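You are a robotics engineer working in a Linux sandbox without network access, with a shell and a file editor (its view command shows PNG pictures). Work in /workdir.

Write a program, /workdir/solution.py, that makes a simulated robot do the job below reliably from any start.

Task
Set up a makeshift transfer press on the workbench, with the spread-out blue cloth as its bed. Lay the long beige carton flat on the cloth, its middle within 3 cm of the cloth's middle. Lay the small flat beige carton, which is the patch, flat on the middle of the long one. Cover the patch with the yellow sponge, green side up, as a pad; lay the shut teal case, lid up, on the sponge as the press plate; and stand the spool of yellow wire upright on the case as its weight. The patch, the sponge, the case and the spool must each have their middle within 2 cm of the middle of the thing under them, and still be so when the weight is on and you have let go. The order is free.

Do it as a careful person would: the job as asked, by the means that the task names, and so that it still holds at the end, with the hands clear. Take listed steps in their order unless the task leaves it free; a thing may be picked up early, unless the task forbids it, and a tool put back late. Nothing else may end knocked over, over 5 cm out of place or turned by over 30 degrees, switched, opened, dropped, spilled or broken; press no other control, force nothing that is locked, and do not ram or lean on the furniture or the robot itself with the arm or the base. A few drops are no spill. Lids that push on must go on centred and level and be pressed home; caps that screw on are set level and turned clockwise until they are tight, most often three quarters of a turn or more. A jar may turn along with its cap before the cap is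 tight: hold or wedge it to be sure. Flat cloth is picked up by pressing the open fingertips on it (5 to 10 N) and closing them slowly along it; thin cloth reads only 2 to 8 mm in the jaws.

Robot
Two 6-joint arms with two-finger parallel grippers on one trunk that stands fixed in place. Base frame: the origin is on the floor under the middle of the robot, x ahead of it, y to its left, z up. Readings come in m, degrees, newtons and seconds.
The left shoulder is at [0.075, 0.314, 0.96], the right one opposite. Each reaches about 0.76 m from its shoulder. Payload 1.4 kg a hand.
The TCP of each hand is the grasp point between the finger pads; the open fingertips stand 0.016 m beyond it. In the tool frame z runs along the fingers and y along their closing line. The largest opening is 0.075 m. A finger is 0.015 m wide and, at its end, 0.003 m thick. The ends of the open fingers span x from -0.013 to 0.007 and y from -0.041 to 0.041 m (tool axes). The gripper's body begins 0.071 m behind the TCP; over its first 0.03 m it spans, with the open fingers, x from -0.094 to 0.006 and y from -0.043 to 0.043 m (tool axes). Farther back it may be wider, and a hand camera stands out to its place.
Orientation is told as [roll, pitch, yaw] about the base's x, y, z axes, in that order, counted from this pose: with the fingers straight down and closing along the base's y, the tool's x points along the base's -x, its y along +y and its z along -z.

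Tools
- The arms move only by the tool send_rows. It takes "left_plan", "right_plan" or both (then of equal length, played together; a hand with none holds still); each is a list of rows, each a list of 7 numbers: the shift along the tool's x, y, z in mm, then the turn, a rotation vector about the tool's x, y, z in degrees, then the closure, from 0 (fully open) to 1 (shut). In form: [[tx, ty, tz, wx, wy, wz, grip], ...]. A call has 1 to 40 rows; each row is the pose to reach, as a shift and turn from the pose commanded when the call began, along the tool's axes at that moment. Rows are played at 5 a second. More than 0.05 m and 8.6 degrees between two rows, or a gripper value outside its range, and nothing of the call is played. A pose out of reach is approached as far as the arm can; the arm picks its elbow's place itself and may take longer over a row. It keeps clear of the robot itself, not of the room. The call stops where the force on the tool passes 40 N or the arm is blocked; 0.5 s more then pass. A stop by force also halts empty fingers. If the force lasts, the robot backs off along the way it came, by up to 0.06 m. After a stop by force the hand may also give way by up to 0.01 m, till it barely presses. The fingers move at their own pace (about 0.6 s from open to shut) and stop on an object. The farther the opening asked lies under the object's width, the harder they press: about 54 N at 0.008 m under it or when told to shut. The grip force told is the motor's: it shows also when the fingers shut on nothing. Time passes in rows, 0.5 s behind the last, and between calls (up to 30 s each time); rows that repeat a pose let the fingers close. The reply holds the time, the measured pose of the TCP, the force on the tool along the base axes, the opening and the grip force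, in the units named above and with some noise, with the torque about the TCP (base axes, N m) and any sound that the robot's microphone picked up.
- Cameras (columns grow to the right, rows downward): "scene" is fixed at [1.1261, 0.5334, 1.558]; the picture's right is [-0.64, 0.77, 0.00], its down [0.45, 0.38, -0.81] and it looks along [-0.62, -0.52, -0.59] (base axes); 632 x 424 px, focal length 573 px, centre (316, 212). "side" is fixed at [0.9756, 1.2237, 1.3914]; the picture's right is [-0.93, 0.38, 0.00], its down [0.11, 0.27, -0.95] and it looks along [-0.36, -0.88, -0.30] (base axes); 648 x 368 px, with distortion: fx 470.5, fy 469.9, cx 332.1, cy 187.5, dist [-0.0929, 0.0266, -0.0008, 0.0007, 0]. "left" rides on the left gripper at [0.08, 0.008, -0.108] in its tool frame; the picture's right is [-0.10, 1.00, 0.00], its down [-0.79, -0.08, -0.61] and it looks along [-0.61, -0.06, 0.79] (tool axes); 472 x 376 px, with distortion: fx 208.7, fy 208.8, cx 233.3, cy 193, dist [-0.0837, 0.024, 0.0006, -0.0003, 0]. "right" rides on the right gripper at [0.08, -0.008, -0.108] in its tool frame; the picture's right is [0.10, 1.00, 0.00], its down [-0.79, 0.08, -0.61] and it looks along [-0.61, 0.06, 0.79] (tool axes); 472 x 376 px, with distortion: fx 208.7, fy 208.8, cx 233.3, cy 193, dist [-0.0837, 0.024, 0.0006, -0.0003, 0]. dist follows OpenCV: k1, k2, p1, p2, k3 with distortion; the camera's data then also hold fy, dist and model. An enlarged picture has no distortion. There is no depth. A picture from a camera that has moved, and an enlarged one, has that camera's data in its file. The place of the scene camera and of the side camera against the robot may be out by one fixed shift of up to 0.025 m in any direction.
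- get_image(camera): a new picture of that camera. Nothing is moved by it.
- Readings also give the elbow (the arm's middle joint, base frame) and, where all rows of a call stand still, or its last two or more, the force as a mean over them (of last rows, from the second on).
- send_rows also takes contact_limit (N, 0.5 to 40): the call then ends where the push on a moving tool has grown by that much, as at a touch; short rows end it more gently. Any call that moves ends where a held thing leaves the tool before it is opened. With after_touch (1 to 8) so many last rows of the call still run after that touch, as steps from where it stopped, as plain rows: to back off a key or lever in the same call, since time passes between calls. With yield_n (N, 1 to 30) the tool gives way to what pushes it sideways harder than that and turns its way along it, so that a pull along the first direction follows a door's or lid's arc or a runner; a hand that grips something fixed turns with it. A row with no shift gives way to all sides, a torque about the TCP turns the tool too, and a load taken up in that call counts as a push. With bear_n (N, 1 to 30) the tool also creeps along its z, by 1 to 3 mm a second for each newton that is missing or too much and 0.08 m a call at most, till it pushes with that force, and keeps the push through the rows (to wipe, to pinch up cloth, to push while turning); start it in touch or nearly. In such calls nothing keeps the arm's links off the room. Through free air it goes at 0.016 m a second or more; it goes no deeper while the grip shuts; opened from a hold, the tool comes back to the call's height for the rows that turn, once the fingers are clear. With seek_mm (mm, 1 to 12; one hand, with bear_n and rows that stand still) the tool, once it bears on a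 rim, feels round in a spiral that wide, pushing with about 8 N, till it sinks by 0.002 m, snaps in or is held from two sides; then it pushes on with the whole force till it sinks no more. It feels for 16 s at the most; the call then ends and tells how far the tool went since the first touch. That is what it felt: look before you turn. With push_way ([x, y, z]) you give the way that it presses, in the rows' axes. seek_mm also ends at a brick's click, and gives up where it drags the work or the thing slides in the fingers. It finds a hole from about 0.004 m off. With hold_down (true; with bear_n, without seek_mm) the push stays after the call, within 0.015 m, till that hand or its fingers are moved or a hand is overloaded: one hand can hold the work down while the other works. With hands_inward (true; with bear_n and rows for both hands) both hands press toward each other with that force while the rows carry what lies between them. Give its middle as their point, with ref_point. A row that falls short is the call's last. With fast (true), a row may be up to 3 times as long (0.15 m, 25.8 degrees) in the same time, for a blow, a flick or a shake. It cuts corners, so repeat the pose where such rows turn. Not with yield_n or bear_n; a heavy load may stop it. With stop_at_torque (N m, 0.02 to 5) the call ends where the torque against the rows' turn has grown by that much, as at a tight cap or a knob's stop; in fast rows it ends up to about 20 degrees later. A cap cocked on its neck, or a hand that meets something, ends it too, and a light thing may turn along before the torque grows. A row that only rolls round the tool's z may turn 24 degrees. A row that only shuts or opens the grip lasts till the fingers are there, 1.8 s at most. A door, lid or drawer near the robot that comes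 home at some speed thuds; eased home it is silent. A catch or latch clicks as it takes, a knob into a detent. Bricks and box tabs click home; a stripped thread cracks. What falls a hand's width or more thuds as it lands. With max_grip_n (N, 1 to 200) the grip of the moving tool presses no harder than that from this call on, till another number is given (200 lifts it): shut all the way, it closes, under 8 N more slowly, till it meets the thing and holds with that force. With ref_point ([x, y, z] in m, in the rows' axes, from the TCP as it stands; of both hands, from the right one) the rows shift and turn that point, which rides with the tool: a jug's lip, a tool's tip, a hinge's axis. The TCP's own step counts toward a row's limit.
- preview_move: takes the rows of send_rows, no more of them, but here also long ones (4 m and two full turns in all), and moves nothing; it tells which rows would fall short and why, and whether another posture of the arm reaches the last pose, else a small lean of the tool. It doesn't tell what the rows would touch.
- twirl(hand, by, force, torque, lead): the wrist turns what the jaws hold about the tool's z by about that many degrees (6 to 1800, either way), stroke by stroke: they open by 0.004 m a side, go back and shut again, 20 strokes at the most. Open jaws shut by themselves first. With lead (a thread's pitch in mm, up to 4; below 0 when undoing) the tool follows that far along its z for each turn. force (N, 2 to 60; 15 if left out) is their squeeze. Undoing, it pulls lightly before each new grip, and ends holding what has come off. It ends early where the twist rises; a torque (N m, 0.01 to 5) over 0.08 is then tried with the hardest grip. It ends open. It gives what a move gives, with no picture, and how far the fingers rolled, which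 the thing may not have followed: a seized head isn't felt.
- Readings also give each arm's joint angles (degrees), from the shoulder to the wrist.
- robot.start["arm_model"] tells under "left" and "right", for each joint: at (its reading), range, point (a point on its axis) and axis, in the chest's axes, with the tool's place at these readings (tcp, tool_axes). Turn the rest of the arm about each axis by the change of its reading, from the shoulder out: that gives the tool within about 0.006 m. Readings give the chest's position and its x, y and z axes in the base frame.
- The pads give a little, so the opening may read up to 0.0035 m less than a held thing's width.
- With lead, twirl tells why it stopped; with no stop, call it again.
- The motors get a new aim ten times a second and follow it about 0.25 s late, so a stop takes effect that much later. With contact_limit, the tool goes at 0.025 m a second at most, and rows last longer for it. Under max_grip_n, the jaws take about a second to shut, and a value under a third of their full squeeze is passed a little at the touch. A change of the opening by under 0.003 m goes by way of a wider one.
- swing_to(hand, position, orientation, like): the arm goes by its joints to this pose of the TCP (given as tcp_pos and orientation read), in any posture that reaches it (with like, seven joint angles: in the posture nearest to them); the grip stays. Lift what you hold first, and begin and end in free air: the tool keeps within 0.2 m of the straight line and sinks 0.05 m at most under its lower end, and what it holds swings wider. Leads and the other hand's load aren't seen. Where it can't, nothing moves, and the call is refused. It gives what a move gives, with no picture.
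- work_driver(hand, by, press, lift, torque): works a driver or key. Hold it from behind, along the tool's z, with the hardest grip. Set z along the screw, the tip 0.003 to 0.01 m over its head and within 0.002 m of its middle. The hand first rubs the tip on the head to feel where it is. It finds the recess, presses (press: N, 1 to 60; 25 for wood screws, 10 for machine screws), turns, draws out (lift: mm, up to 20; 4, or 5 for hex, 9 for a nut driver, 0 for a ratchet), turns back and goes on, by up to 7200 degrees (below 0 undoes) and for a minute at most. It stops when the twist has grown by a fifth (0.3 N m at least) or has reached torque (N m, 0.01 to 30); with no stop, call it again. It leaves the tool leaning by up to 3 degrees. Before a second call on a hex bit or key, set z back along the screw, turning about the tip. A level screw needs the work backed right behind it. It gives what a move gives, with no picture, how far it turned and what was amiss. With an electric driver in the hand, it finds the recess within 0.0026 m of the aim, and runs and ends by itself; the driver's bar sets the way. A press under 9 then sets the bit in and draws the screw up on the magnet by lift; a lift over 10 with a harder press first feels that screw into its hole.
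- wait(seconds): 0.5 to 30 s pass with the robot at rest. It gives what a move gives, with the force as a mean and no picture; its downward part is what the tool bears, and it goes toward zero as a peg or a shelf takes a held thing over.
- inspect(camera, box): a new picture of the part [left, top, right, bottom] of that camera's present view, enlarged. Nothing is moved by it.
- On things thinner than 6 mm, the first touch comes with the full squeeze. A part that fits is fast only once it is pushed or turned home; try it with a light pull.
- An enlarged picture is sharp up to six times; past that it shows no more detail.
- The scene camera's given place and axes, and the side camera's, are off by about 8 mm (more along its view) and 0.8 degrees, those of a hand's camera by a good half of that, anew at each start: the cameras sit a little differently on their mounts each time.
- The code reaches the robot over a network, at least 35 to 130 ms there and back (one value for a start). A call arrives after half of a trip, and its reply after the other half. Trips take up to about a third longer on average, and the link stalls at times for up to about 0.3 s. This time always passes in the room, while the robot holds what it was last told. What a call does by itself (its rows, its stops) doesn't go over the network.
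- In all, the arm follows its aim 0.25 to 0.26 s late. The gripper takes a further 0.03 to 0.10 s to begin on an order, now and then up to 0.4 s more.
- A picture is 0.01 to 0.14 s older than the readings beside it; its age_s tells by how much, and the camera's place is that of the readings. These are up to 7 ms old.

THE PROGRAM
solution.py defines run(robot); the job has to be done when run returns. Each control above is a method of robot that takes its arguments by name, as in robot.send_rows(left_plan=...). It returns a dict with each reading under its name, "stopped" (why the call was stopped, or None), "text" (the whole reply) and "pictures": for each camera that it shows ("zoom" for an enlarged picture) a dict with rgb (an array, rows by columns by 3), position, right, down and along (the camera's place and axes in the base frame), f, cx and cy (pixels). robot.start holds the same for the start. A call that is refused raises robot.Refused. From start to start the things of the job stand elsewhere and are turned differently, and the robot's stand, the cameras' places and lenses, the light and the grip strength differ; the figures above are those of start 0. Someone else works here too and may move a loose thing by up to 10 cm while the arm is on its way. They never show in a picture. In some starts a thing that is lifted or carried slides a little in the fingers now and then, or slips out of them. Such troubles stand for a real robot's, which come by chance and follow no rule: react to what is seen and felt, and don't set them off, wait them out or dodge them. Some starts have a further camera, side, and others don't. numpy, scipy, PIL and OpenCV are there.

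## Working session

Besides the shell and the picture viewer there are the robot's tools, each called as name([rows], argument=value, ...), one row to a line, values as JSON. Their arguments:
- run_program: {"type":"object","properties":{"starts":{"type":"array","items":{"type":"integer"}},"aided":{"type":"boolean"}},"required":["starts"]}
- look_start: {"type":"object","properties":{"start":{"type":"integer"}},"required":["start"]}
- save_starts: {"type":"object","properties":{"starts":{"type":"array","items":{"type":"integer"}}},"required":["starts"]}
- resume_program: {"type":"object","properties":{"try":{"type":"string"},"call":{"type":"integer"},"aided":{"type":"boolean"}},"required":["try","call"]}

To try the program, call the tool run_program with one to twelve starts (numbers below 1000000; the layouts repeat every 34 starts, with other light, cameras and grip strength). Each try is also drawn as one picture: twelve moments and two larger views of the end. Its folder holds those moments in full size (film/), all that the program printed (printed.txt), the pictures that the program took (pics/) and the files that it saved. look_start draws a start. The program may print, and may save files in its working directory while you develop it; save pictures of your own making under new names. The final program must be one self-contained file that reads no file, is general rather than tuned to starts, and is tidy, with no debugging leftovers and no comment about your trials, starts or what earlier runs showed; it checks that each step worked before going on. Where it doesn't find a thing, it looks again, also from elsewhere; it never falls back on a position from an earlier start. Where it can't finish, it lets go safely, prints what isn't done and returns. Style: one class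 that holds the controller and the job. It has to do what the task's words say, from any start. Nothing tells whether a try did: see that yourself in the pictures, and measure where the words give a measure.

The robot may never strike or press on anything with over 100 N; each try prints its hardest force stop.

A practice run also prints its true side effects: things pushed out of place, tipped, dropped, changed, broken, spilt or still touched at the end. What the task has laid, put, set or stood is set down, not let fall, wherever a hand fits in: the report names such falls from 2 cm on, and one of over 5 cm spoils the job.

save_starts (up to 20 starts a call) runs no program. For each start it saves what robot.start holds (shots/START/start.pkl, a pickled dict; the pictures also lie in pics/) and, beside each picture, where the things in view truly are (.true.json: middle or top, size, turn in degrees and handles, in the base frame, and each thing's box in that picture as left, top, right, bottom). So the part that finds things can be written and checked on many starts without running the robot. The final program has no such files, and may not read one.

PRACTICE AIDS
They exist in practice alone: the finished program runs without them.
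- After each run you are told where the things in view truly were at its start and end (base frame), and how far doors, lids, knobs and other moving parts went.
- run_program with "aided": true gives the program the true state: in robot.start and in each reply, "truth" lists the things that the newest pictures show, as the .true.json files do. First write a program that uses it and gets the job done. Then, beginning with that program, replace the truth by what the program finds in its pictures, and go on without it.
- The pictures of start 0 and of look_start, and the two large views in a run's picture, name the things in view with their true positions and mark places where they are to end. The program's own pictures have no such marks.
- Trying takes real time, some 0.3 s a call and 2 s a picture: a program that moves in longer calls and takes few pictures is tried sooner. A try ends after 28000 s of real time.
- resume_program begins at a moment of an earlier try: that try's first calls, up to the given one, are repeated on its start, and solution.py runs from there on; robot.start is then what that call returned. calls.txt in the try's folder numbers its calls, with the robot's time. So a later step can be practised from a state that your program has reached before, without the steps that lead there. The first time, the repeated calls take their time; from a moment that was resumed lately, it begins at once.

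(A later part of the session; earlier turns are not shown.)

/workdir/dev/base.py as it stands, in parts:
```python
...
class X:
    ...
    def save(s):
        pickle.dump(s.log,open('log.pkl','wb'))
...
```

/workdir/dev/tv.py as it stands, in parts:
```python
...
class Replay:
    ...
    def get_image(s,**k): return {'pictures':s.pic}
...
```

```bash
cd /workdir; ls runs/066_start438 runs/066_start438/film; ls runs/066_start438/pics | grep png | tr '\n' ' ' | cut -c1-1800; awk '{printf "%s:%s:%s ", $1,$2,substr($4,1,4)}' runs/066_start438/calls.txt | cut -c1-3500
```

```text
runs/066_start438:
calls.txt
film
film.png
pics
printed.txt
solution.py

runs/066_start438/film:
00_0s.png
01_570s.png
02_659s.png
03_725s.png
04_757s.png
05_783s.png
06_812s.png
07_825s.png
08_842s.png
09_861s.png
10_874s.png
11_891s.png
000_left.png 000_right.png 000_scene.png 000_side.png 009_scene.png 010_zoom.png 011_zoom.png 012_zoom.png 016_zoom.png 019_zoom.png 023_zoom.png 027_zoom.png 037_zoom.png 041_zoom.png 052_zoom.png 055_scene.png 056_zoom.png 057_zoom.png 058_zoom.png 059_zoom.png 063_zoom.png 066_zoom.png 070_zoom.png 073_zoom.png 077_zoom.png 078_zoom.png 082_zoom.png 091_zoom.png 095_zoom.png 104_zoom.png 106_scene.png 107_zoom.png 110_zoom.png 114_zoom.png 121_zoom.png 126_zoom.png 133_zoom.png 135_scene.png 136_zoom.png 139_zoom.png 144_zoom.png 151_zoom.png 156_zoom.png 163_zoom.png 165_scene.png 166_zoom.png 167_zoom.png 168_zoom.png 171_zoom.png 174_scene.png 175_zoom.png 178_zoom.png 180_scene.png 181_zoom.png 182_zoom.png 183_zoom.png 184_zoom.png 186_scene.png 188_left.png 189_scene.png 190_zoom.png 191_zoom.png 193_scene.png 195_left.png 196_scene.png 197_zoom.png 199_scene.png 201_left.png 202_scene.png 203_zoom.png 204_zoom.png 207_scene.png 209_right.png 210_scene.png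 213_zoom.png 215_scene.png 216_zoom.png 217_zoom.png 218_zoom.png 219_zoom.png 222_zoom.png 226_zoom.png 230_scene.png 231_zoom.png 232_zoom.png 233_zoom.png 234_zoom.png 235_zoom.png 236_zoom.png 238_scene.png 240_left.png 241_scene.png 243_scene.png 245_left.png 246_scene.png 248_scene.png 250_left.png 251_scene.png 254_scene.png 256_right.png 257_scene.png 259_scene.png 261_right.png 262_scene.png 264_scene.png 266_right.png 267_scene.png 271_zoom.png 277_scene.png 278_zoom.png 279_zoom.png 280_zoom.png 281_zoom.png 282_zoom.png 283_zoom.png 284_zoom.png 285_zoom.png 287_scene.png 289_left.png 290_scene.png 292_scene.png 294_left.png 295_scene.png 297_scene.png 299_left.png 300_scene.png 303_scene.png 305_right.png 306_scene.png 308_scene.png 310_right.png 311_scene.png 313_scene.png 315_right.png 316_scen
1:1.0:swin 2:3.4:send 3:4.2:swin 4:6.5:send 5:9.9:send 6:11.9:send 7:12.0:get_ 8:13.6:insp 9:13.8:insp 10:14.0:insp 11:21.6:send 12:22.9:wait 13:23.1:insp 14:24.6:send 15:25.9:wait 16:25.9:insp 17:31.3:send 18:32.6:wait 19:32.7:insp 20:38.6:send 21:39.9:wait 22:40.0:insp 23:42.6:send 24:45.1:send 25:46.7:send 26:48.7:send 27:57.3:send 28:58.3:send 29:59.5:wait 30:59.6:insp 31:61.7:send 32:63.0:wait 33:63.1:insp 34:64.2:send 35:65.3:send 36:66.3:send 37:67.3:send 38:68.7:send 39:70.1:send 40:72.5:send 41:73.7:wait 42:73.8:insp 43:81.2:send 44:81.3:get_ 45:81.5:insp 46:82.2:insp 47:82.4:insp 48:82.6:insp 49:86.5:send 50:87.8:wait 51:88.1:insp 52:89.5:send 53:90.7:wait 54:90.8:insp 55:92.8:send 56:94.1:wait 57:94.2:insp 58:95.6:send 59:96.9:wait 60:97.0:insp 61:100.0:send 62:101.3:wait 63:101.4:insp 64:102.0:insp 65:104.4:send 66:105.7:wait 67:105.7:insp 68:107.3:send 69:109.1:send 70:112.1:send 71:113.7:send 72:117.7:send 73:119.0:wait 74:119.2:insp 75:122.3:send 76:123.7:send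 77:125.0:wait 78:125.0:insp 79:126.8:send 80:128.2:send 81:129.8:send 82:131.1:send 83:133.5:send 84:134.8:wait 85:134.9:insp 86:139.7:send 87:139.8:get_ 88:140.0:insp 89:145.1:send 90:146.4:wait 91:146.4:insp 92:148.8:send 93:150.1:wait 94:150.2:insp 95:153.2:send 96:155.8:send 97:157.3:send 98:160.9:send 99:162.2:wait 100:162.3:insp 101:165.1:send 102:166.7:send 103:168.0:wait 104:168.1:insp 105:169.6:send 106:170.6:send 107:172.0:send 108:174.4:send 109:175.6:wait 110:175.7:insp 111:180.7:send 112:180.8:get_ 113:180.9:insp 114:186.4:send 115:187.7:wait 116:187.8:insp 117:190.0:send 118:191.3:wait 119:192.6:wait 120:192.7:insp 121:195.5:send 122:198.1:send 123:199.7:send 124:204.2:send 125:205.5:wait 126:205.5:insp 127:209.0:send 128:210.4:send 129:211.7:wait 130:213.0:wait 131:213.1:insp 132:214.6:send 133:216.2:send 134:217.6:send 135:220.4:send 136:221.7:wait 137:221.8:insp 138:226.3:send 139:226.4:get_ 140:226.6:insp 141:227.0:insp 142:227.7:insp 143:232.3:send 144:233.5:wait 145:233.6:insp 146:238.7:send 147:238.8:get_ 148:239.0:insp 149:243.7:send 150:245.0:wait 151:245.1:insp 152:250.6:send 153:250.6:get_ 154:251.0:insp 155:251.7:insp 156:251.9:insp 157:252.4:insp 158:257.2:send 159:257.4:get_ 160:258.7:wait 161:258.8:get_ 162:259.5:get_ 163:260.1:insp 164:260.3:insp 165:263.0:send 166:263.0:get_ 167:264.4:wait 168:264.4:get_ 169:265.0:get_ 170:265.6:insp 171:270.3:send 172:270.3:get_ 173:271.6:wait 174:271.7:get_ 175:272.3:get_ 176:272.9:insp 177:273.1:insp 178:276.4:send 179:279.0:send 180:279.0:get_ 181:280.3:wait 182:280.4:get_ 183:281.0:get_ 184:284.1:send 185:285.4:wait 186:285.4:insp 187:290.2:send 188:290.3:get_ 189:290.4:insp 190:291.2:insp 191:291.4:insp 192:291.8:insp 193:296.3:send 194:297.6:wait 195:297.7:insp 196:300.4:send 197:301.6:send 198:302.9:wait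 199:303.0:insp 200:305.7:send 201:310.1:send 202:310.1:get_ 203:310.3:insp 204:310.6:insp 205:311.2:insp 206:311.4:insp 207:311.5:insp 208:312.0:insp 209:316.9:send 210:316.9:get_ 211:318.2:wait 212:318.3:get_ 213:318.9:get_ 214:321.8:send 215:321.9:get_ 216:323.1:wait 217:323.2:get_ 218:323.7:get_ 219:328.4:send 220:328.4:get_ 221:329.8:wait 222:329.9:get_ 223:330.5:get_ 224:334.1:send 225:336.6:send 226:336.7:get_ 227:338.0:wait 228:338.1:get_ 229:338.6:get_ 230:341.4:send 231:341.5:get_ 232:342.8:wait 233:342.9:get_ 234:343.4:get_ 235:348.0:send 236:348.1:get_ 237:349.4:wait 238:349.5:get_ 239:350.1:get_ 240:356.0:send 241:362.6:send 242:363.9:wait 243:364.0:insp 244:365.8:send 245:368.2:sen
```

View /workdir/runs/066_start438/film.png

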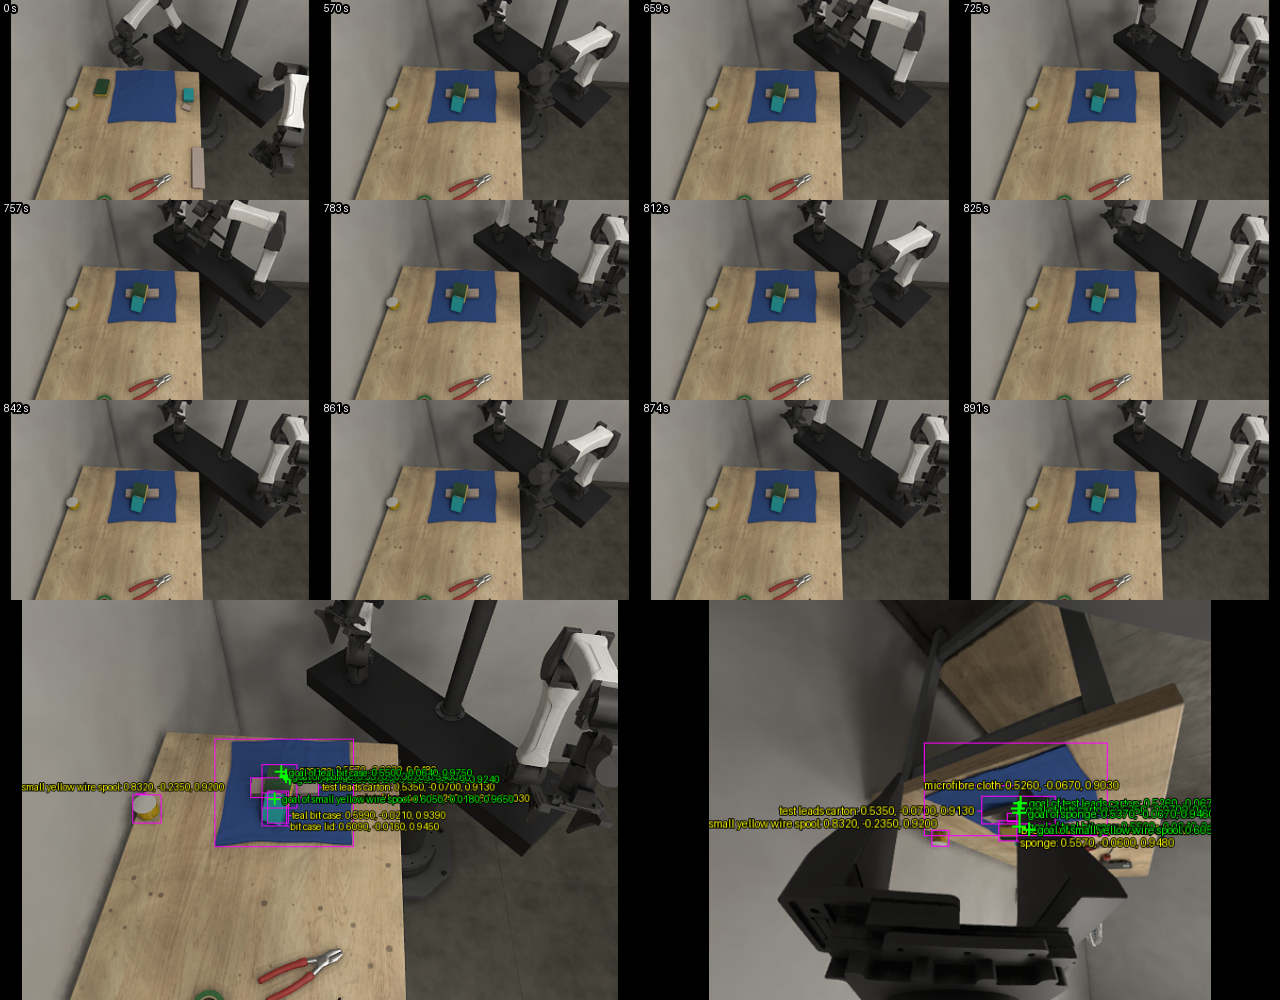

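```bash
cd /workdir; python - <<'E'
from PIL import Image, ImageDraw
import glob
names="106_scene 107_zoom 110_zoom 114_zoom 121_zoom 126_zoom 133_zoom 136_zoom 139_zoom 144_zoom 151_zoom 156_zoom 163_zoom 166_zoom 171_zoom 175_zoom".split()
W,H=400,310
M=Image.new('RGB',(W*4,H*4))
for i,n in enumerate(names):
    im=Image.open(f'runs/066_start438/pics/{n}.png').convert('RGB'); im.thumbnail((W,H)); ImageDraw.Draw(im).text((4,4),n,fill=(255,255,0)); M.paste(im,((i%4)*W,(i//4)*H))
M.save('dev/v.png')
E
```

```text
(no output)
```

View /workdir/dev/v.png

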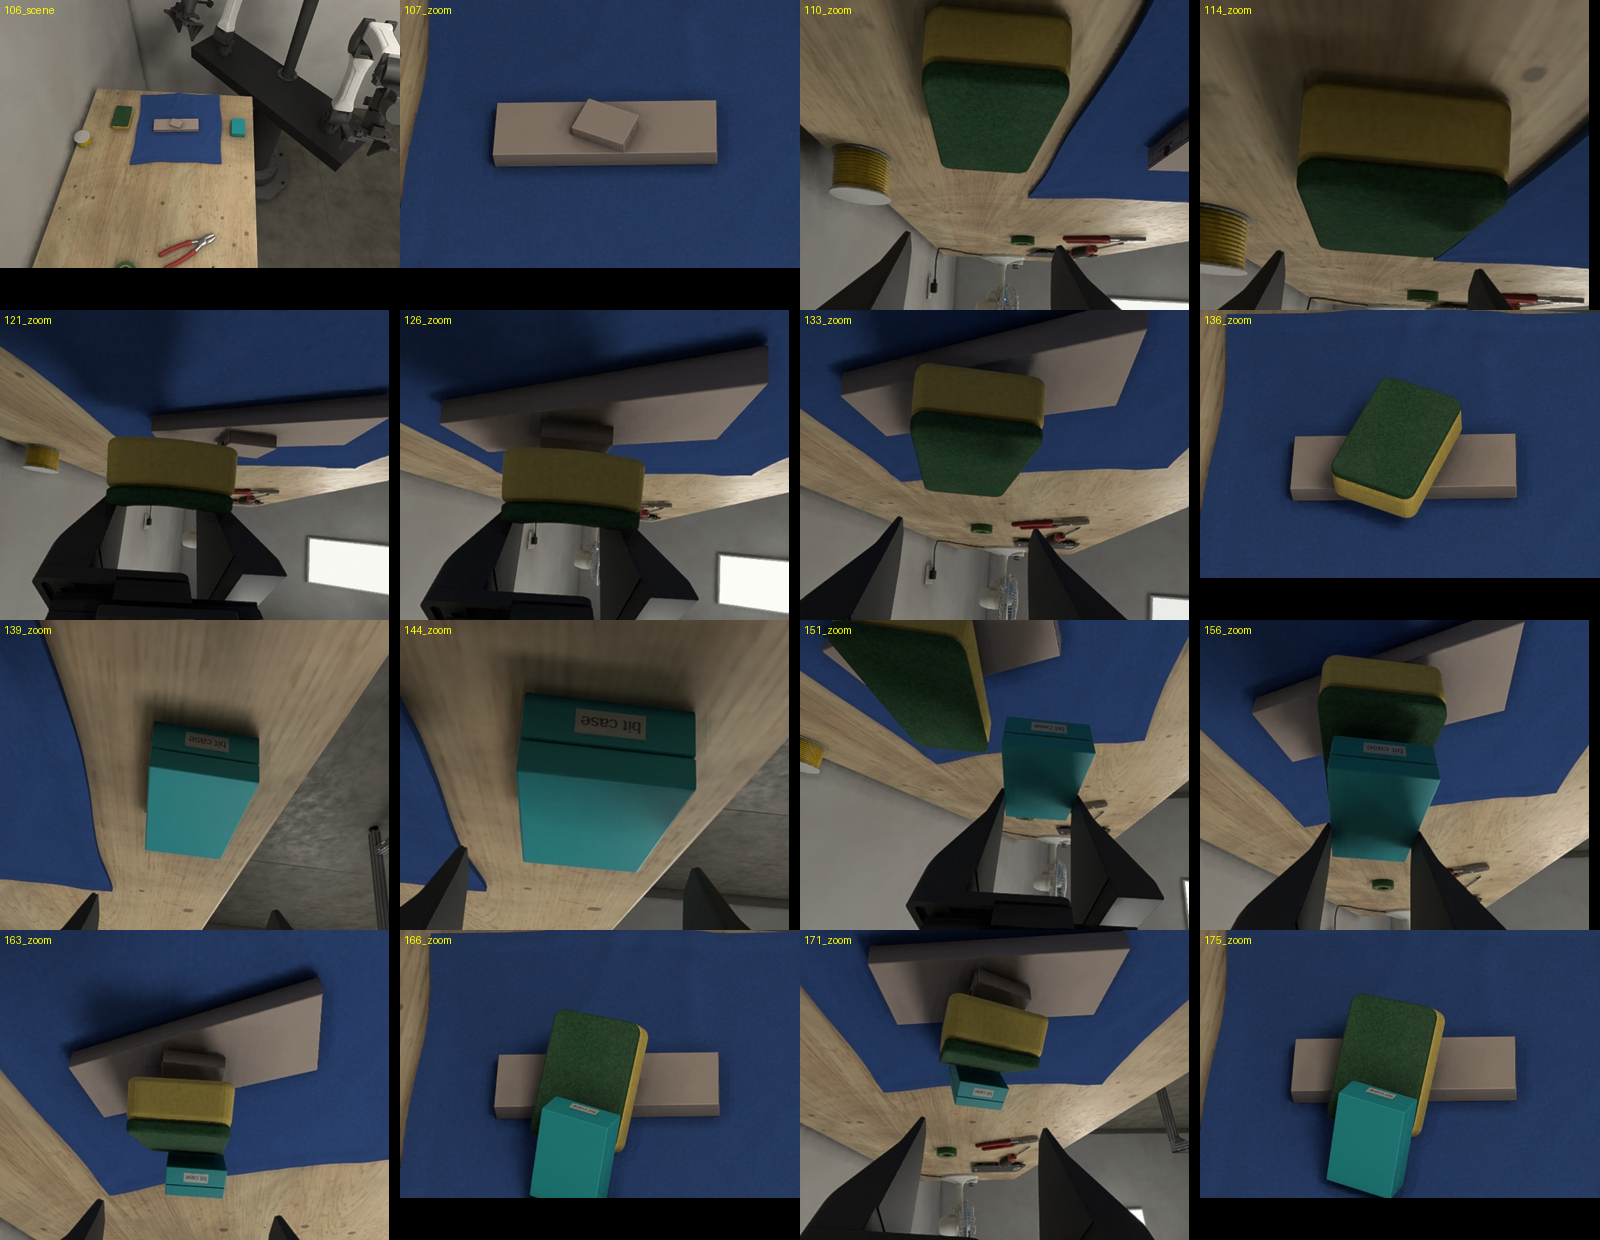

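```bash
cd /workdir; cat > solution.py <<'E'
import pickle
def run(robot):
    s = robot.start
    r = robot.wait(seconds=0.5)
    print({k: r[k] for k in r if k.startswith("left_") and "joint" not in k and "elbow" not in k})
    T = {}
    for c in ("left", "scene"):
        p = robot.get_image(camera=c)
        for t in p.get("truth") or []: T[t["name"]] = t
    for n in ("teal bit case", "sponge", "bits carton"):
        if n in T: print(n, {k: v for k, v in T[n].items() if k in ("centre", "yaw", "tilt")})
    pickle.dump((r, T), open("state.pkl", "wb"))
E
cat runs/066_start438/pics/156_zoom.json; echo; sed -n 215,367p dev/final_066.py
```

```text
{"position": [0.4291, -0.1245, 1.0774], "right": [-0.4911, 0.8711, -0.0015], "down": [0.2725, 0.1554, 0.9495], "along": [0.8274, 0.466, -0.3137], "f": 285.2, "cx": 203.5, "cy": 285.7, "age_s": 0.115}
    # ------------------------------------------------------------------ pictures

    def view_of(self, camera, picture):
        """An undistorted, white-balanced picture with the pose of its camera."""
        rgb, focal, centre = picture["rgb"], picture["f"], np.array([picture["cx"], picture["cy"]])
        if "dist" in picture:
            lens = np.array([[focal, 0, centre[0]], [0, picture["fy"], centre[1]], [0, 0, 1]])
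            ideal = np.array([[focal, 0, centre[0]], [0, focal, centre[1]], [0, 0, 1]])
            rgb = cv2.undistort(rgb, lens, np.array(picture["dist"]), None, ideal)
        rgb = rgb.astype(np.float32)
        red, green, blue = cv2.split(np.log(cv2.GaussianBlur(rgb, (0, 0), 0.7) + 4))
        tint = cv2.merge([red - green, blue - green, green])
        cloth = (tint[..., 1] > 0.3) & (abs(tint[..., 0] + 0.425) < 0.225) & (green > 3.7)
        if camera not in self.casts and cloth.sum() > 1500:
            self.casts[camera] = np.median(tint[cloth], axis=0) - CLOTH_TINT
        tint -= self.casts.get(camera, (0.22, -0.28, 5.1))
        likeness = {colour: np.minimum(np.interp(tint[..., 0], reds, (0, 1, 1, 0)),
                                       np.interp(tint[..., 1], blues, (0, 1, 1, 0))).astype(np.float32)
                    for colour, (reds, blues) in COLOURS.items()}
        likeness["beige"] *= ramp(tint[..., 2], -1.6, -0.9)
        likeness["shaded beige"] = np.maximum(likeness["shaded beige"], likeness["wood"] * ramp(tint[..., 2], -0.7, -1))
        likeness["shaded beige"] *= np.interp(tint[..., 2], (-2.3, -1.9, -0.7, -0.4), (0, 1, 1, 0.6))
        likeness["white"] *= ramp(tint[..., 2], -0.9, -0.5)
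        axes = Rotation.from_matrix(np.array([picture["right"], picture["down"], picture["along"]]).T)
        return SimpleNamespace(rgb=rgb, tint=tint, likeness=likeness, focal=focal, centre=centre - 0.5,
                               pose=frame(picture["position"], axes.as_matrix()))

    @staticmethod
    def project(view, points):
        """Pixels and depths of points."""
        local = (points - view.pose[:3, 3]) @ view.pose[:3, :3]
        depth = np.maximum(local[..., 2], 1e-3)
        return view.centre + view.focal * local[..., :2] / depth[..., None], depth

    @staticmethod
    def unproject(view, pixels, height):
        """Where the rays through the pixels meet a level plane; rays that miss it end far away."""
        rays = np.c_[(pixels - view.centre) / view.focal, np.ones(len(pixels))] @ view.pose[:3, :3].T
        return view.pose[:3, 3] + rays * (height - view.pose[2, 3]) / np.minimum(rays[:, 2:], -1e-3)

    @staticmethod
    def sample(image, pixels):
        """Values of an image between its pixels; zero outside it."""
        grid = np.clip(pixels, -9, 9999).astype(np.float32).reshape(len(pixels), -1, 2)
        return cv2.remap(image, grid, None, cv2.INTER_LINEAR).reshape(pixels.shape[:-1] + image.shape[2:])

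    @staticmethod
    def hidden(eye, points, part, pose):
        """Which points a part hides from the eye."""
        inverse = np.linalg.inv(pose)
        eye, points = carry(inverse, eye[None])[0], carry(inverse, points)
        rate = (points - eye) @ part.planes[:, :3].T + 1e-12
        meet = -(part.planes[:, :3] @ eye + part.planes[:, 3]) / rate
        enter = np.where(rate < 0, meet, 0).max(1)
        return enter < np.minimum(np.where(rate > 0, meet, np.inf).min(1),
                                  1 - 0.0002 / np.linalg.norm(points - eye, axis=1))

    def edges(self, view, name, pose, screens=()):
        """Stretches of outline of a thing's parts, as far as they are in sight: their points, outward ways
        and foreshortened lengths, the colour within, and the colour beyond if that belongs to the same thing."""
        eye, size = view.pose[:3, 3], np.array(view.rgb.shape[1::-1])
        for part, other in zip(PARTS[name], PARTS[name][::-1]):
            points, axes = carry(pose, part.spots), pose[:3, :3].T
            rays = unit(points - eye)
            pixels, depth = self.project(view, points)
            keep = np.not_equal(*(np.sum(rays * (face @ axes), 1) < -part.gloss for face in (part.first, part.second)))
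            keep &= (depth > 0.02) & np.all((pixels > 5) & (pixels < size - 6), 1)
            for screen, place in [*screens, (other, pose)]:
                if screen is not part:
                    keep[keep] = ~self.hidden(eye, points[keep], screen, place)
            outward = np.cross(part.along @ axes, rays)
            outward, lengths = unit(outward), np.linalg.norm(outward, axis=1)
            outward *= np.where(np.sum(outward * ((part.first + part.second) @ axes), 1) < 0, -1, 1)[:, None]
            seam = self.hidden(eye, 2 * (points + 0.0005 * outward) - eye, other, pose)
            for chosen, beyond in ((keep & ~seam, None), (keep & seam, other.colour)):
                if chosen.any():
                    yield SimpleNamespace(points=points[chosen], outward=outward[chosen], lengths=lengths[chosen],
                                          within=part.colour, beyond=beyond)

    def find_edges(self, view, edge, reach):
        """Search across an expected edge.  Gives per point its normal in the picture, the offset (pixels) of
        what was found, and its strength."""
        pixels, depth = self.project(view, edge.points)
        normal = unit(self.project(view, edge.points + 1e-4 * edge.outward)[0] - pixels)
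        reach = np.clip(reach * view.focal / depth, 1.5, 24)[:, None]
        steps = np.arange(-np.ceil(reach.max()) - 4, np.ceil(reach.max()) + 5)
        grid = (pixels[:, None, None] + steps[:, None, None] * normal[:, None, None]
                + np.array([-1.2, 0, 1.2])[:, None] * (normal[:, None, None, ::-1] * [1, -1]))
        rgb, tint, within, beyond = (self.sample(image, grid).mean(2) for image in (
            view.rgb, view.tint, view.likeness[edge.within], view.likeness[edge.beyond or edge.within]))
        contrast = np.linalg.norm((tint[:, 2:] - tint[:, :-2]) * [1, 1, 0.5], axis=2)
        peak = (contrast[:, 3:-3] >= contrast[:, 2:-4]) & (contrast[:, 3:-3] >= contrast[:, 4:-2])
        inner, outer = np.maximum(within[:, 1:-7], within[:, 2:-6]), np.minimum(beyond[:, 6:-2], beyond[:, 7:-1])
        fits = (0.15 + 0.85 * inner) * (outer if edge.beyond else 1 - 0.5 * outer)
        strength = peak * ramp(contrast[:, 3:-3], 0.02, 0.14) * fits * (abs(steps[4:-4]) <= reach + 0.5)
        best = np.argmax(strength * np.exp(-0.5 * (steps[4:-4] / reach) ** 2), 1)
        rows = np.arange(len(pixels))
        change = np.diff(rgb[rows[:, None], best[:, None] + np.arange(2, 7)], axis=1)
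        weight = np.maximum(np.sum(change * change.sum(1, keepdims=True), 2), 0) + 1e-6
        offset = steps[4:-4][best] + weight @ [-1.5, -0.5, 0.5, 1.5] / weight.sum(1)
        return normal, offset, strength[rows, best]

    def fit(self, view, poses, spreads, camera_spread, pivot, screens=(), reach=0.006):
        """Move the things and the camera until the things' edges lie on the picture's.

        A spread tells how far a pose may be off: three shifts (m), then three turns (rad).  The
        camera turns about the pivot, and the view's pose is changed in place.  Gives the new
        poses, and the share of each thing's outline that was found.
        """
        names, start = list(poses), view.pose
        prior = 1 / (np.concatenate([camera_spread, *(spreads[name] for name in names)]) + 1e-6) ** 2
        state, moved, found = np.zeros(len(prior)), dict(poses), {}
        for span in np.geomspace(reach, 0.001, 8):
            information, pull = np.diag(prior), -prior * state
            for k, name in enumerate(names, 1):
                others = [(part, moved[other]) for other in names if other != name for part in PARTS[other]]
                centre, seen, whole = moved[name][:3, 3], 0, 0
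                for edge in self.edges(view, name, moved[name], [*screens, *others]):
                    points = edge.points
                    normal, offset, strength = self.find_edges(view, edge, span)
                    pixels, depth = self.project(view, points)
                    slope = np.c_[normal, -np.sum(normal * (pixels - view.centre), 1) / view.focal]
                    slope = slope @ view.pose[:3, :3].T
                    pixel = depth / view.focal
                    miss, noise = offset * pixel, np.hypot(0.0004, 0.4 * pixel)
                    rates = np.zeros((len(points), len(state)))
                    rates[:, :6] = -np.c_[slope, np.cross(points - pivot - state[:3], slope)]
                    rates[:, 6 * k:6 * k + 6] = np.c_[slope, np.cross(points - centre, slope)]
                    weight = 0.3 * edge.lengths * strength / noise ** 2 / (1 + (miss / np.hypot(noise, span / 3)) ** 2)
                    information += rates.T @ (rates * weight[:, None])
                    pull += rates.T @ (weight * miss)
                    hit = ramp(strength, 0.1, 0.4) * (abs(miss) < 2.5 * noise)
                    seen, whole = seen + edge.lengths @ hit, whole + edge.lengths @ ((hit > 0) | (not edge.beyond))
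                found[name] = seen / max(whole, 10)
            state += np.linalg.solve(information, pull)
            view.pose = nudge(start, state[:3], state[3:6], pivot)
            moved = {name: nudge(poses[name], state[6 * k:6 * k + 3], state[6 * k + 3:6 * k + 6])
                     for k, name in enumerate(names, 1)}
        return moved, found

    def match(self, view, poses, screens=(), shifts=np.zeros((1, 3))):
        """How well the things' colours fill their outlines, for each of many trial shifts (0 to 1)."""
        total, count = np.zeros(len(shifts)), 0
        for name, pose in poses.items():
            others = [(part, poses[other]) for other in poses if other != name for part in PARTS[other]]
            for edge in self.edges(view, name, pose, [*screens, *others]):
                rim, step = edge.points[::2] + shifts[:, None], 0.003 * edge.outward[::2]
                image = cv2.merge([view.likeness[edge.within], view.tint[..., 2]])
                inner, outer = (self.sample(image, self.project(view, rim + side * step)[0]) for side in (-1, 1))
                contrast = np.maximum(1 - outer[..., 0], 0.8 * ramp(abs(inner - outer)[..., 1], 0.1, 0.5))
                total += (inner[..., 0] * (0.15 + 0.85 * contrast)) @ edge.lengths[::2]
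                count += edge.lengths[::2].sum()
        return total / max(count, 10)
```

resume_program(try="066_start438", call=131, aided=true)

```text
start 438: the program ran to its end; ended at 214 s after 3 calls; force stops 0; side effects: case e3/cap is still touched; picture: runs/067_start438/film.png
truly, at the start (base frame, m): test leads carton middle [0.594, 0.376, 0.908], turned 135.0 degrees; microfibre cloth middle [0.526, -0.067, 0.903], its own corners [[0.762, -0.049, 0.903], [0.515, 0.16, 0.904], [0.301, -0.082, 0.903], [0.547, -0.291, 0.905]], 100% lying open; bits carton middle [0.421, 0.134, 0.906], turned 22.0 degrees; sponge middle [0.67, -0.231, 0.916]; teal bit case middle [0.366, 0.091, 0.908], turned 135.0 degrees; small yellow wire spool middle [0.832, -0.235, 0.92], turned -100.0 degrees; bit case lid middle [0.366, 0.091, 0.921], turned 135.0 degrees
truly, at the end (base frame, m): test leads carton middle [0.535, -0.07, 0.913], turned 50.0 degrees; microfibre cloth middle [0.526, -0.067, 0.903], its own corners [[0.762, -0.049, 0.903], [0.515, 0.16, 0.904], [0.301, -0.082, 0.903], [0.547, -0.291, 0.905]], 100% lying open; bits carton middle [0.537, -0.068, 0.927], turned 27.0 degrees; sponge middle [0.542, -0.066, 0.949]; teal bit case middle [0.538, -0.067, 0.992], turned 117.0 degrees; small yellow wire spool middle [0.832, -0.235, 0.92], turned -100.0 degrees; bit case lid middle [0.536, -0.068, 1.005], turned 117.0 degrees; right steel bench drawer middle [0.64, 0.167, 0.778], slid to 0.0 (shut 0.0, open 0.415)
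truly, parts that move: right steel bench drawer slides from 0 (shut) to 415 (open) mm: 0 at the start, 0 to 0 on the way, 0 at the end; parts scale tare button slides from 0 (shut) to 2 (open) mm: -0 at the start, -0 to -0 on the way, -0 at the end
{'left_tcp_pos': [0.2581, 0.4414, 1.0791], 'left_orientation': [-2.2, -28.0, 36.5], 'left_contact_force': [0.3, 0.2, -1.0], 'left_mean force': [0.32, 0.03, -0.08], 'left_torque': [0.04, -0.02, 0.04], 'left_finger_gap': 0.0749, 'left_grip_force': 0.1}
teal bit case {'centre': [0.538, -0.067, 0.992], 'yaw': 117.0, 'tilt': 12}
sponge {'centre': [0.542, -0.066, 0.949]}
bits carton {'centre': [0.537, -0.068, 0.927], 'yaw': 27.0, 'tilt': 0}
```

```bash
cd /workdir; sed -i 's/k.startswith("left_")/k.startswith("right_")/; s/for c in ("left", "scene")/for c in ("right", "scene")/' solution.py; cat solution.py | head -8
```

```text
import pickle
def run(robot):
    s = robot.start
    r = robot.wait(seconds=0.5)
    print({k: r[k] for k in r if k.startswith("right_") and "joint" not in k and "elbow" not in k})
    T = {}
    for c in ("right", "scene"):
        p = robot.get_image(camera=c)
```

resume_program(try="066_start438", call=133, aided=true)

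```text
start 438: the program ran to its end; ended at 217 s after 3 calls; force stops 0; side effects: case e3/cap is still touched; picture: runs/068_start438/film.png
truly, at the start (base frame, m): test leads carton middle [0.594, 0.376, 0.908], turned 135.0 degrees; microfibre cloth middle [0.526, -0.067, 0.903], its own corners [[0.762, -0.049, 0.903], [0.515, 0.16, 0.904], [0.301, -0.082, 0.903], [0.547, -0.291, 0.905]], 100% lying open; bits carton middle [0.421, 0.134, 0.906], turned 22.0 degrees; sponge middle [0.67, -0.231, 0.916]; teal bit case middle [0.366, 0.091, 0.908], turned 135.0 degrees; small yellow wire spool middle [0.832, -0.235, 0.92], turned -100.0 degrees; bit case lid middle [0.366, 0.091, 0.921], turned 135.0 degrees
truly, at the end (base frame, m): test leads carton middle [0.537, -0.068, 0.913], turned 50.0 degrees; microfibre cloth middle [0.526, -0.067, 0.903], its own corners [[0.762, -0.049, 0.903], [0.515, 0.16, 0.904], [0.301, -0.082, 0.903], [0.547, -0.291, 0.905]], 100% lying open; sponge middle [0.538, -0.067, 0.951]; teal bit case middle [0.545, -0.065, 0.977], turned 117.0 degrees; small yellow wire spool middle [0.832, -0.235, 0.92], turned -100.0 degrees; bit case lid middle [0.542, -0.066, 0.99], turned 117.0 degrees; right steel bench drawer middle [0.64, 0.167, 0.778], slid to 0.0 (shut 0.0, open 0.415)
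truly, parts that move: right steel bench drawer slides from 0 (shut) to 415 (open) mm: 0 at the start, 0 to 0 on the way, 0 at the end
{'right_tcp_pos': [0.5441, -0.0586, 1.0156], 'right_orientation': [1.6, -33.4, 23.9], 'right_contact_force': [1.9, 0.9, 1.9], 'right_mean force': [1.71, 0.23, 2.21], 'right_torque': [-0.01, 0.08, 0.03], 'right_finger_gap': 0.0492, 'right_grip_force': 22.1}
teal bit case {'centre': [0.545, -0.065, 0.977], 'yaw': 117.0, 'tilt': 12}
sponge {'centre': [0.538, -0.067, 0.951]}
```

resume_program(try="066_start438", call=134, aided=true)

```text
start 438: the program ran to its end; ended at 219 s after 3 calls; force stops 0; side effects: case e3 tipped; picture: runs/069_start438/film.png
truly, at the start (base frame, m): test leads carton middle [0.594, 0.376, 0.908], turned 135.0 degrees; microfibre cloth middle [0.526, -0.067, 0.903], its own corners [[0.762, -0.049, 0.903], [0.515, 0.16, 0.904], [0.301, -0.082, 0.903], [0.547, -0.291, 0.905]], 100% lying open; bits carton middle [0.421, 0.134, 0.906], turned 22.0 degrees; sponge middle [0.67, -0.231, 0.916]; teal bit case middle [0.366, 0.091, 0.908], turned 135.0 degrees; small yellow wire spool middle [0.832, -0.235, 0.92], turned -100.0 degrees; bit case lid middle [0.366, 0.091, 0.921], turned 135.0 degrees
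truly, at the end (base frame, m): test leads carton middle [0.535, -0.07, 0.913], turned 50.0 degrees; microfibre cloth middle [0.526, -0.067, 0.903], its own corners [[0.762, -0.049, 0.903], [0.515, 0.16, 0.904], [0.301, -0.082, 0.903], [0.547, -0.291, 0.905]], 100% lying open; bits carton middle [0.537, -0.067, 0.927], turned 27.0 degrees; sponge middle [0.558, -0.06, 0.948]; teal bit case middle [0.599, -0.021, 0.939], turned 119.0 degrees; small yellow wire spool middle [0.832, -0.235, 0.92], turned -100.0 degrees; bit case lid middle [0.609, -0.016, 0.945], turned 119.0 degrees; right steel bench drawer middle [0.64, 0.167, 0.778], slid to 0.0 (shut 0.0, open 0.415)
truly, parts that move: right steel bench drawer slides from 0 (shut) to 415 (open) mm: 0 at the start, 0 to 0 on the way, 0 at the end
{'right_tcp_pos': [0.5426, -0.0593, 1.0137], 'right_orientation': [1.6, -32.8, 23.9], 'right_contact_force': [0.7, 0.6, 2.3], 'right_mean force': [1.54, 0.38, 1.74], 'right_torque': [0.0, 0.06, 0.01], 'right_finger_gap': 0.0751, 'right_grip_force': 0.0}
teal bit case {'centre': [0.599, -0.021, 0.939], 'yaw': 119.0, 'tilt': 58}
sponge {'centre': [0.558, -0.06, 0.948]}
bits carton {'centre': [0.537, -0.067, 0.927], 'yaw': 27.0, 'tilt': 0}
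```

save_starts(starts=[438])

```text
shots/438: start.pkl, pics/000_scene.true.json, pics/000_right.true.json, pics/000_left.true.json, pics/000_side.true.json
```

```bash
cd /workdir; cp dev/final_066.py solution.py; cat dev/tv.py; cat dev/mkheld.py; cat dev/th3.py; ls dev/held | wc -l; ls dev/held | head -50 | tr '\n' ' '
```

```text
import pickle,sys,glob,time,copy,numpy as np
np.set_printoptions(precision=2,suppress=True,linewidth=200)
from main import *
TN={LONG:'test leads carton',PATCH:'bits carton',SPONGE:'sponge',CASE:'teal bit case',SPOOL:'small yellow wire spool'}
def true_poses(truth):
    T={t['name']:t for t in truth}; B={}
    for k,n in TN.items():
        if n not in T: continue
        t=T[n]; c=np.array(t['centre'],float)
        if k==SPONGE:
            C=np.array(t['corners']); e=max((C[1]-C[0],C[2]-C[1]),key=lambda e:np.hypot(*e[:2])); yaw=heading(e); c[2]-=.016
        else: yaw=t['yaw']+90; c[2]=t['foot_top_z'][0]
        B[k]=frame(c,turn('z',yaw))
    return B
def draw(p,view,poses,screens=(),z=2):
    im=cv2.resize(view.rgb.astype(np.uint8),None,fx=z,fy=z,interpolation=cv2.INTER_CUBIC)
    for n,T in poses.items():
        oth=[(q,poses[o]) for o in poses if o!=n for q in PARTS[o]]
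        for e in p.edges(view,n,T,[*screens,*oth]):
            nr,off,st=p.find_edges(view,e,.001); px=p.project(view,e.points)[0]
            for a,s,o in zip(px,st,off): cv2.circle(im,tuple(int(round(((v+.5)*z-.5)*8)) for v in a),10,(0,255,0) if s>.25 else (255,0,0),-1,cv2.LINE_AA,3)
    return im
def sheet(ims,cols,out='/workdir/dev/v.png'):
    h=max(i.shape[0] for i in ims); w=max(i.shape[1] for i in ims); M=np.zeros((h*((len(ims)+cols-1)//cols),w*cols,3),np.uint8)
    for k,i in enumerate(ims): M[k//cols*h:k//cols*h+i.shape[0],k%cols*w:k%cols*w+i.shape[1]]=i
    cv2.imwrite(out,M[...,::-1])
class Replay:
    class Refused(Exception): pass
    def __init__(s,start): s.start=start; s.pic=None
    def get_image(s,**k): return {'pictures':s.pic}
    def inspect(s,camera,box):
        if 'zoom' in s.pic: return {'pictures':s.pic}
        q=dict(s.pic[camera]); z=q['rgb'].shape[1]/(box[2]-box[0]); q['rgb']=cv2.resize(q['rgb'][box[1]:box[3],box[0]:box[2]],None,fx=z,fy=z,interpolation=cv2.INTER_CUBIC)
        q['f']*=z; q['cx']=(q['cx']-box[0])*z; q['cy']=(q['cy']-box[1])*z; return {'pictures':{'zoom':q}}
def load(run):
    start,log=pickle.load(open(f'/workdir/runs/{run}/log.pkl','rb')); return start,log
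def revive(start,state,pic):
    r=Replay(start); p=TransferPress(r); p.__dict__.update(copy.deepcopy(state)); r.pic=pic; p.settle=lambda h: None; return p
from tv import *
out=[]
for run in sorted(sum((glob.glob('/workdir/runs/'+a+'*') for a in sys.argv[1:]),[])):
    start,log=pickle.load(open(run+'/log.pkl','rb'))
    st={k:v for k,v in start.items() if k!='truth'}; st['pictures']={k:v for k,v in st['pictures'].items() if k!='side'}
    L=[(n,b,args,pic,truth,a) for kind,n,b,args,pic,truth,a in log if kind=='look' and truth and b['held']]
    pickle.dump((st,L),open('/workdir/dev/held/'+run.split('/')[-1]+'.pkl','wb'))
# th3.py thing : replay both looks before a pick; error of the resulting hold against truth, then after see_held
from th2 import *
E=[]
for f in sorted(glob.glob('/workdir/dev/picks/*.pkl')):
    st,L=pickle.load(open(f,'rb')); p=None
    for l1,l2,l3 in L:
        h=l3[2][0]; name,held=l3[1]['held'][h]
        if name!=sys.argv[1]: continue
        if p is None: p=revive(st,l1[1],l1[3])
        p.__dict__.update(copy.deepcopy(l1[1])); p.robot.pic=l1[3]; p.look(*l1[2]); errors,places=copy.deepcopy((p.errors,p.places))
        p.__dict__.update(copy.deepcopy(l2[1])); p.errors,p.places=errors,places; p.robot.pic=l2[3]; p.look(*l2[2])
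        new=np.linalg.inv(p.tool(h))@p.places[name]; p.__dict__.update(copy.deepcopy(l2[5])); old=np.linalg.inv(p.tool(h))@p.places[name]
        flip=abs(new[:3,0]@old[:3,0])<.7
        guess=nudge(held,(new-old)[:3,3]*[1,0,1])
        p.__dict__.update(copy.deepcopy(l3[1])); p.robot.pic=l3[3]; e0=error(p,h,l3[2][1],name,l3[4],l3[5],held)[0]
        if e0 is None: continue
        e1=error(p,h,l3[2][1],name,l3[4],l3[5],guess)[0]
        p.held[h]=(name,guess); p.see_held(h,p.hand_view(h,p.corners(name,p.tool(h)@guess),20)); e2=error(p,h,l3[2][1],name,l3[4],l3[5],p.held[h][1])[0]
        if abs(e0[1])<25: E.append([e0[0],e1[0],e2[0]])
        if flip or abs(e1[0])>8 or abs(e2[0])>7: print(f.split('/')[-1][:-4],l2[0],l3[0],'FLIP'*int(flip),e0,e1,e2)
print(len(E),'logged, replayed, seen: median',np.median(E,0),'rms',np.sqrt(np.mean(np.square(E),0)))
72
032_start11.pkl 032_start13.pkl 032_start17.pkl 032_start19.pkl 032_start23.pkl 032_start24.pkl 032_start27.pkl 032_start31.pkl 032_start33.pkl 032_start49.pkl 032_start50.pkl 032_start6.pkl 033_start201.pkl 033_start202.pkl 033_start203.pkl 033_start204.pkl 033_start205.pkl 033_start206.pkl 033_start207.pkl 033_start208.pkl 033_start209.pkl 033_start210.pkl 033_start211.pkl 033_start212.pkl 036_start213.pkl 036_start214.pkl 036_start219.pkl 036_start220.pkl 036_start222.pkl 036_start224.pkl 036_start225.pkl 036_start226.pkl 036_start230.pkl 036_start234.pkl 036_start235.pkl 036_start240.pkl 037_start213.pkl 037_start215.pkl 037_start216.pkl 037_start217.pkl 037_start218.pkl 037_start221.pkl 037_start223.pkl 037_start227.pkl 037_start228.pkl 037_start240.pkl 037_start77.pkl 037_start94.pkl 043_start1000.pkl 043_start1004.pkl 
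```

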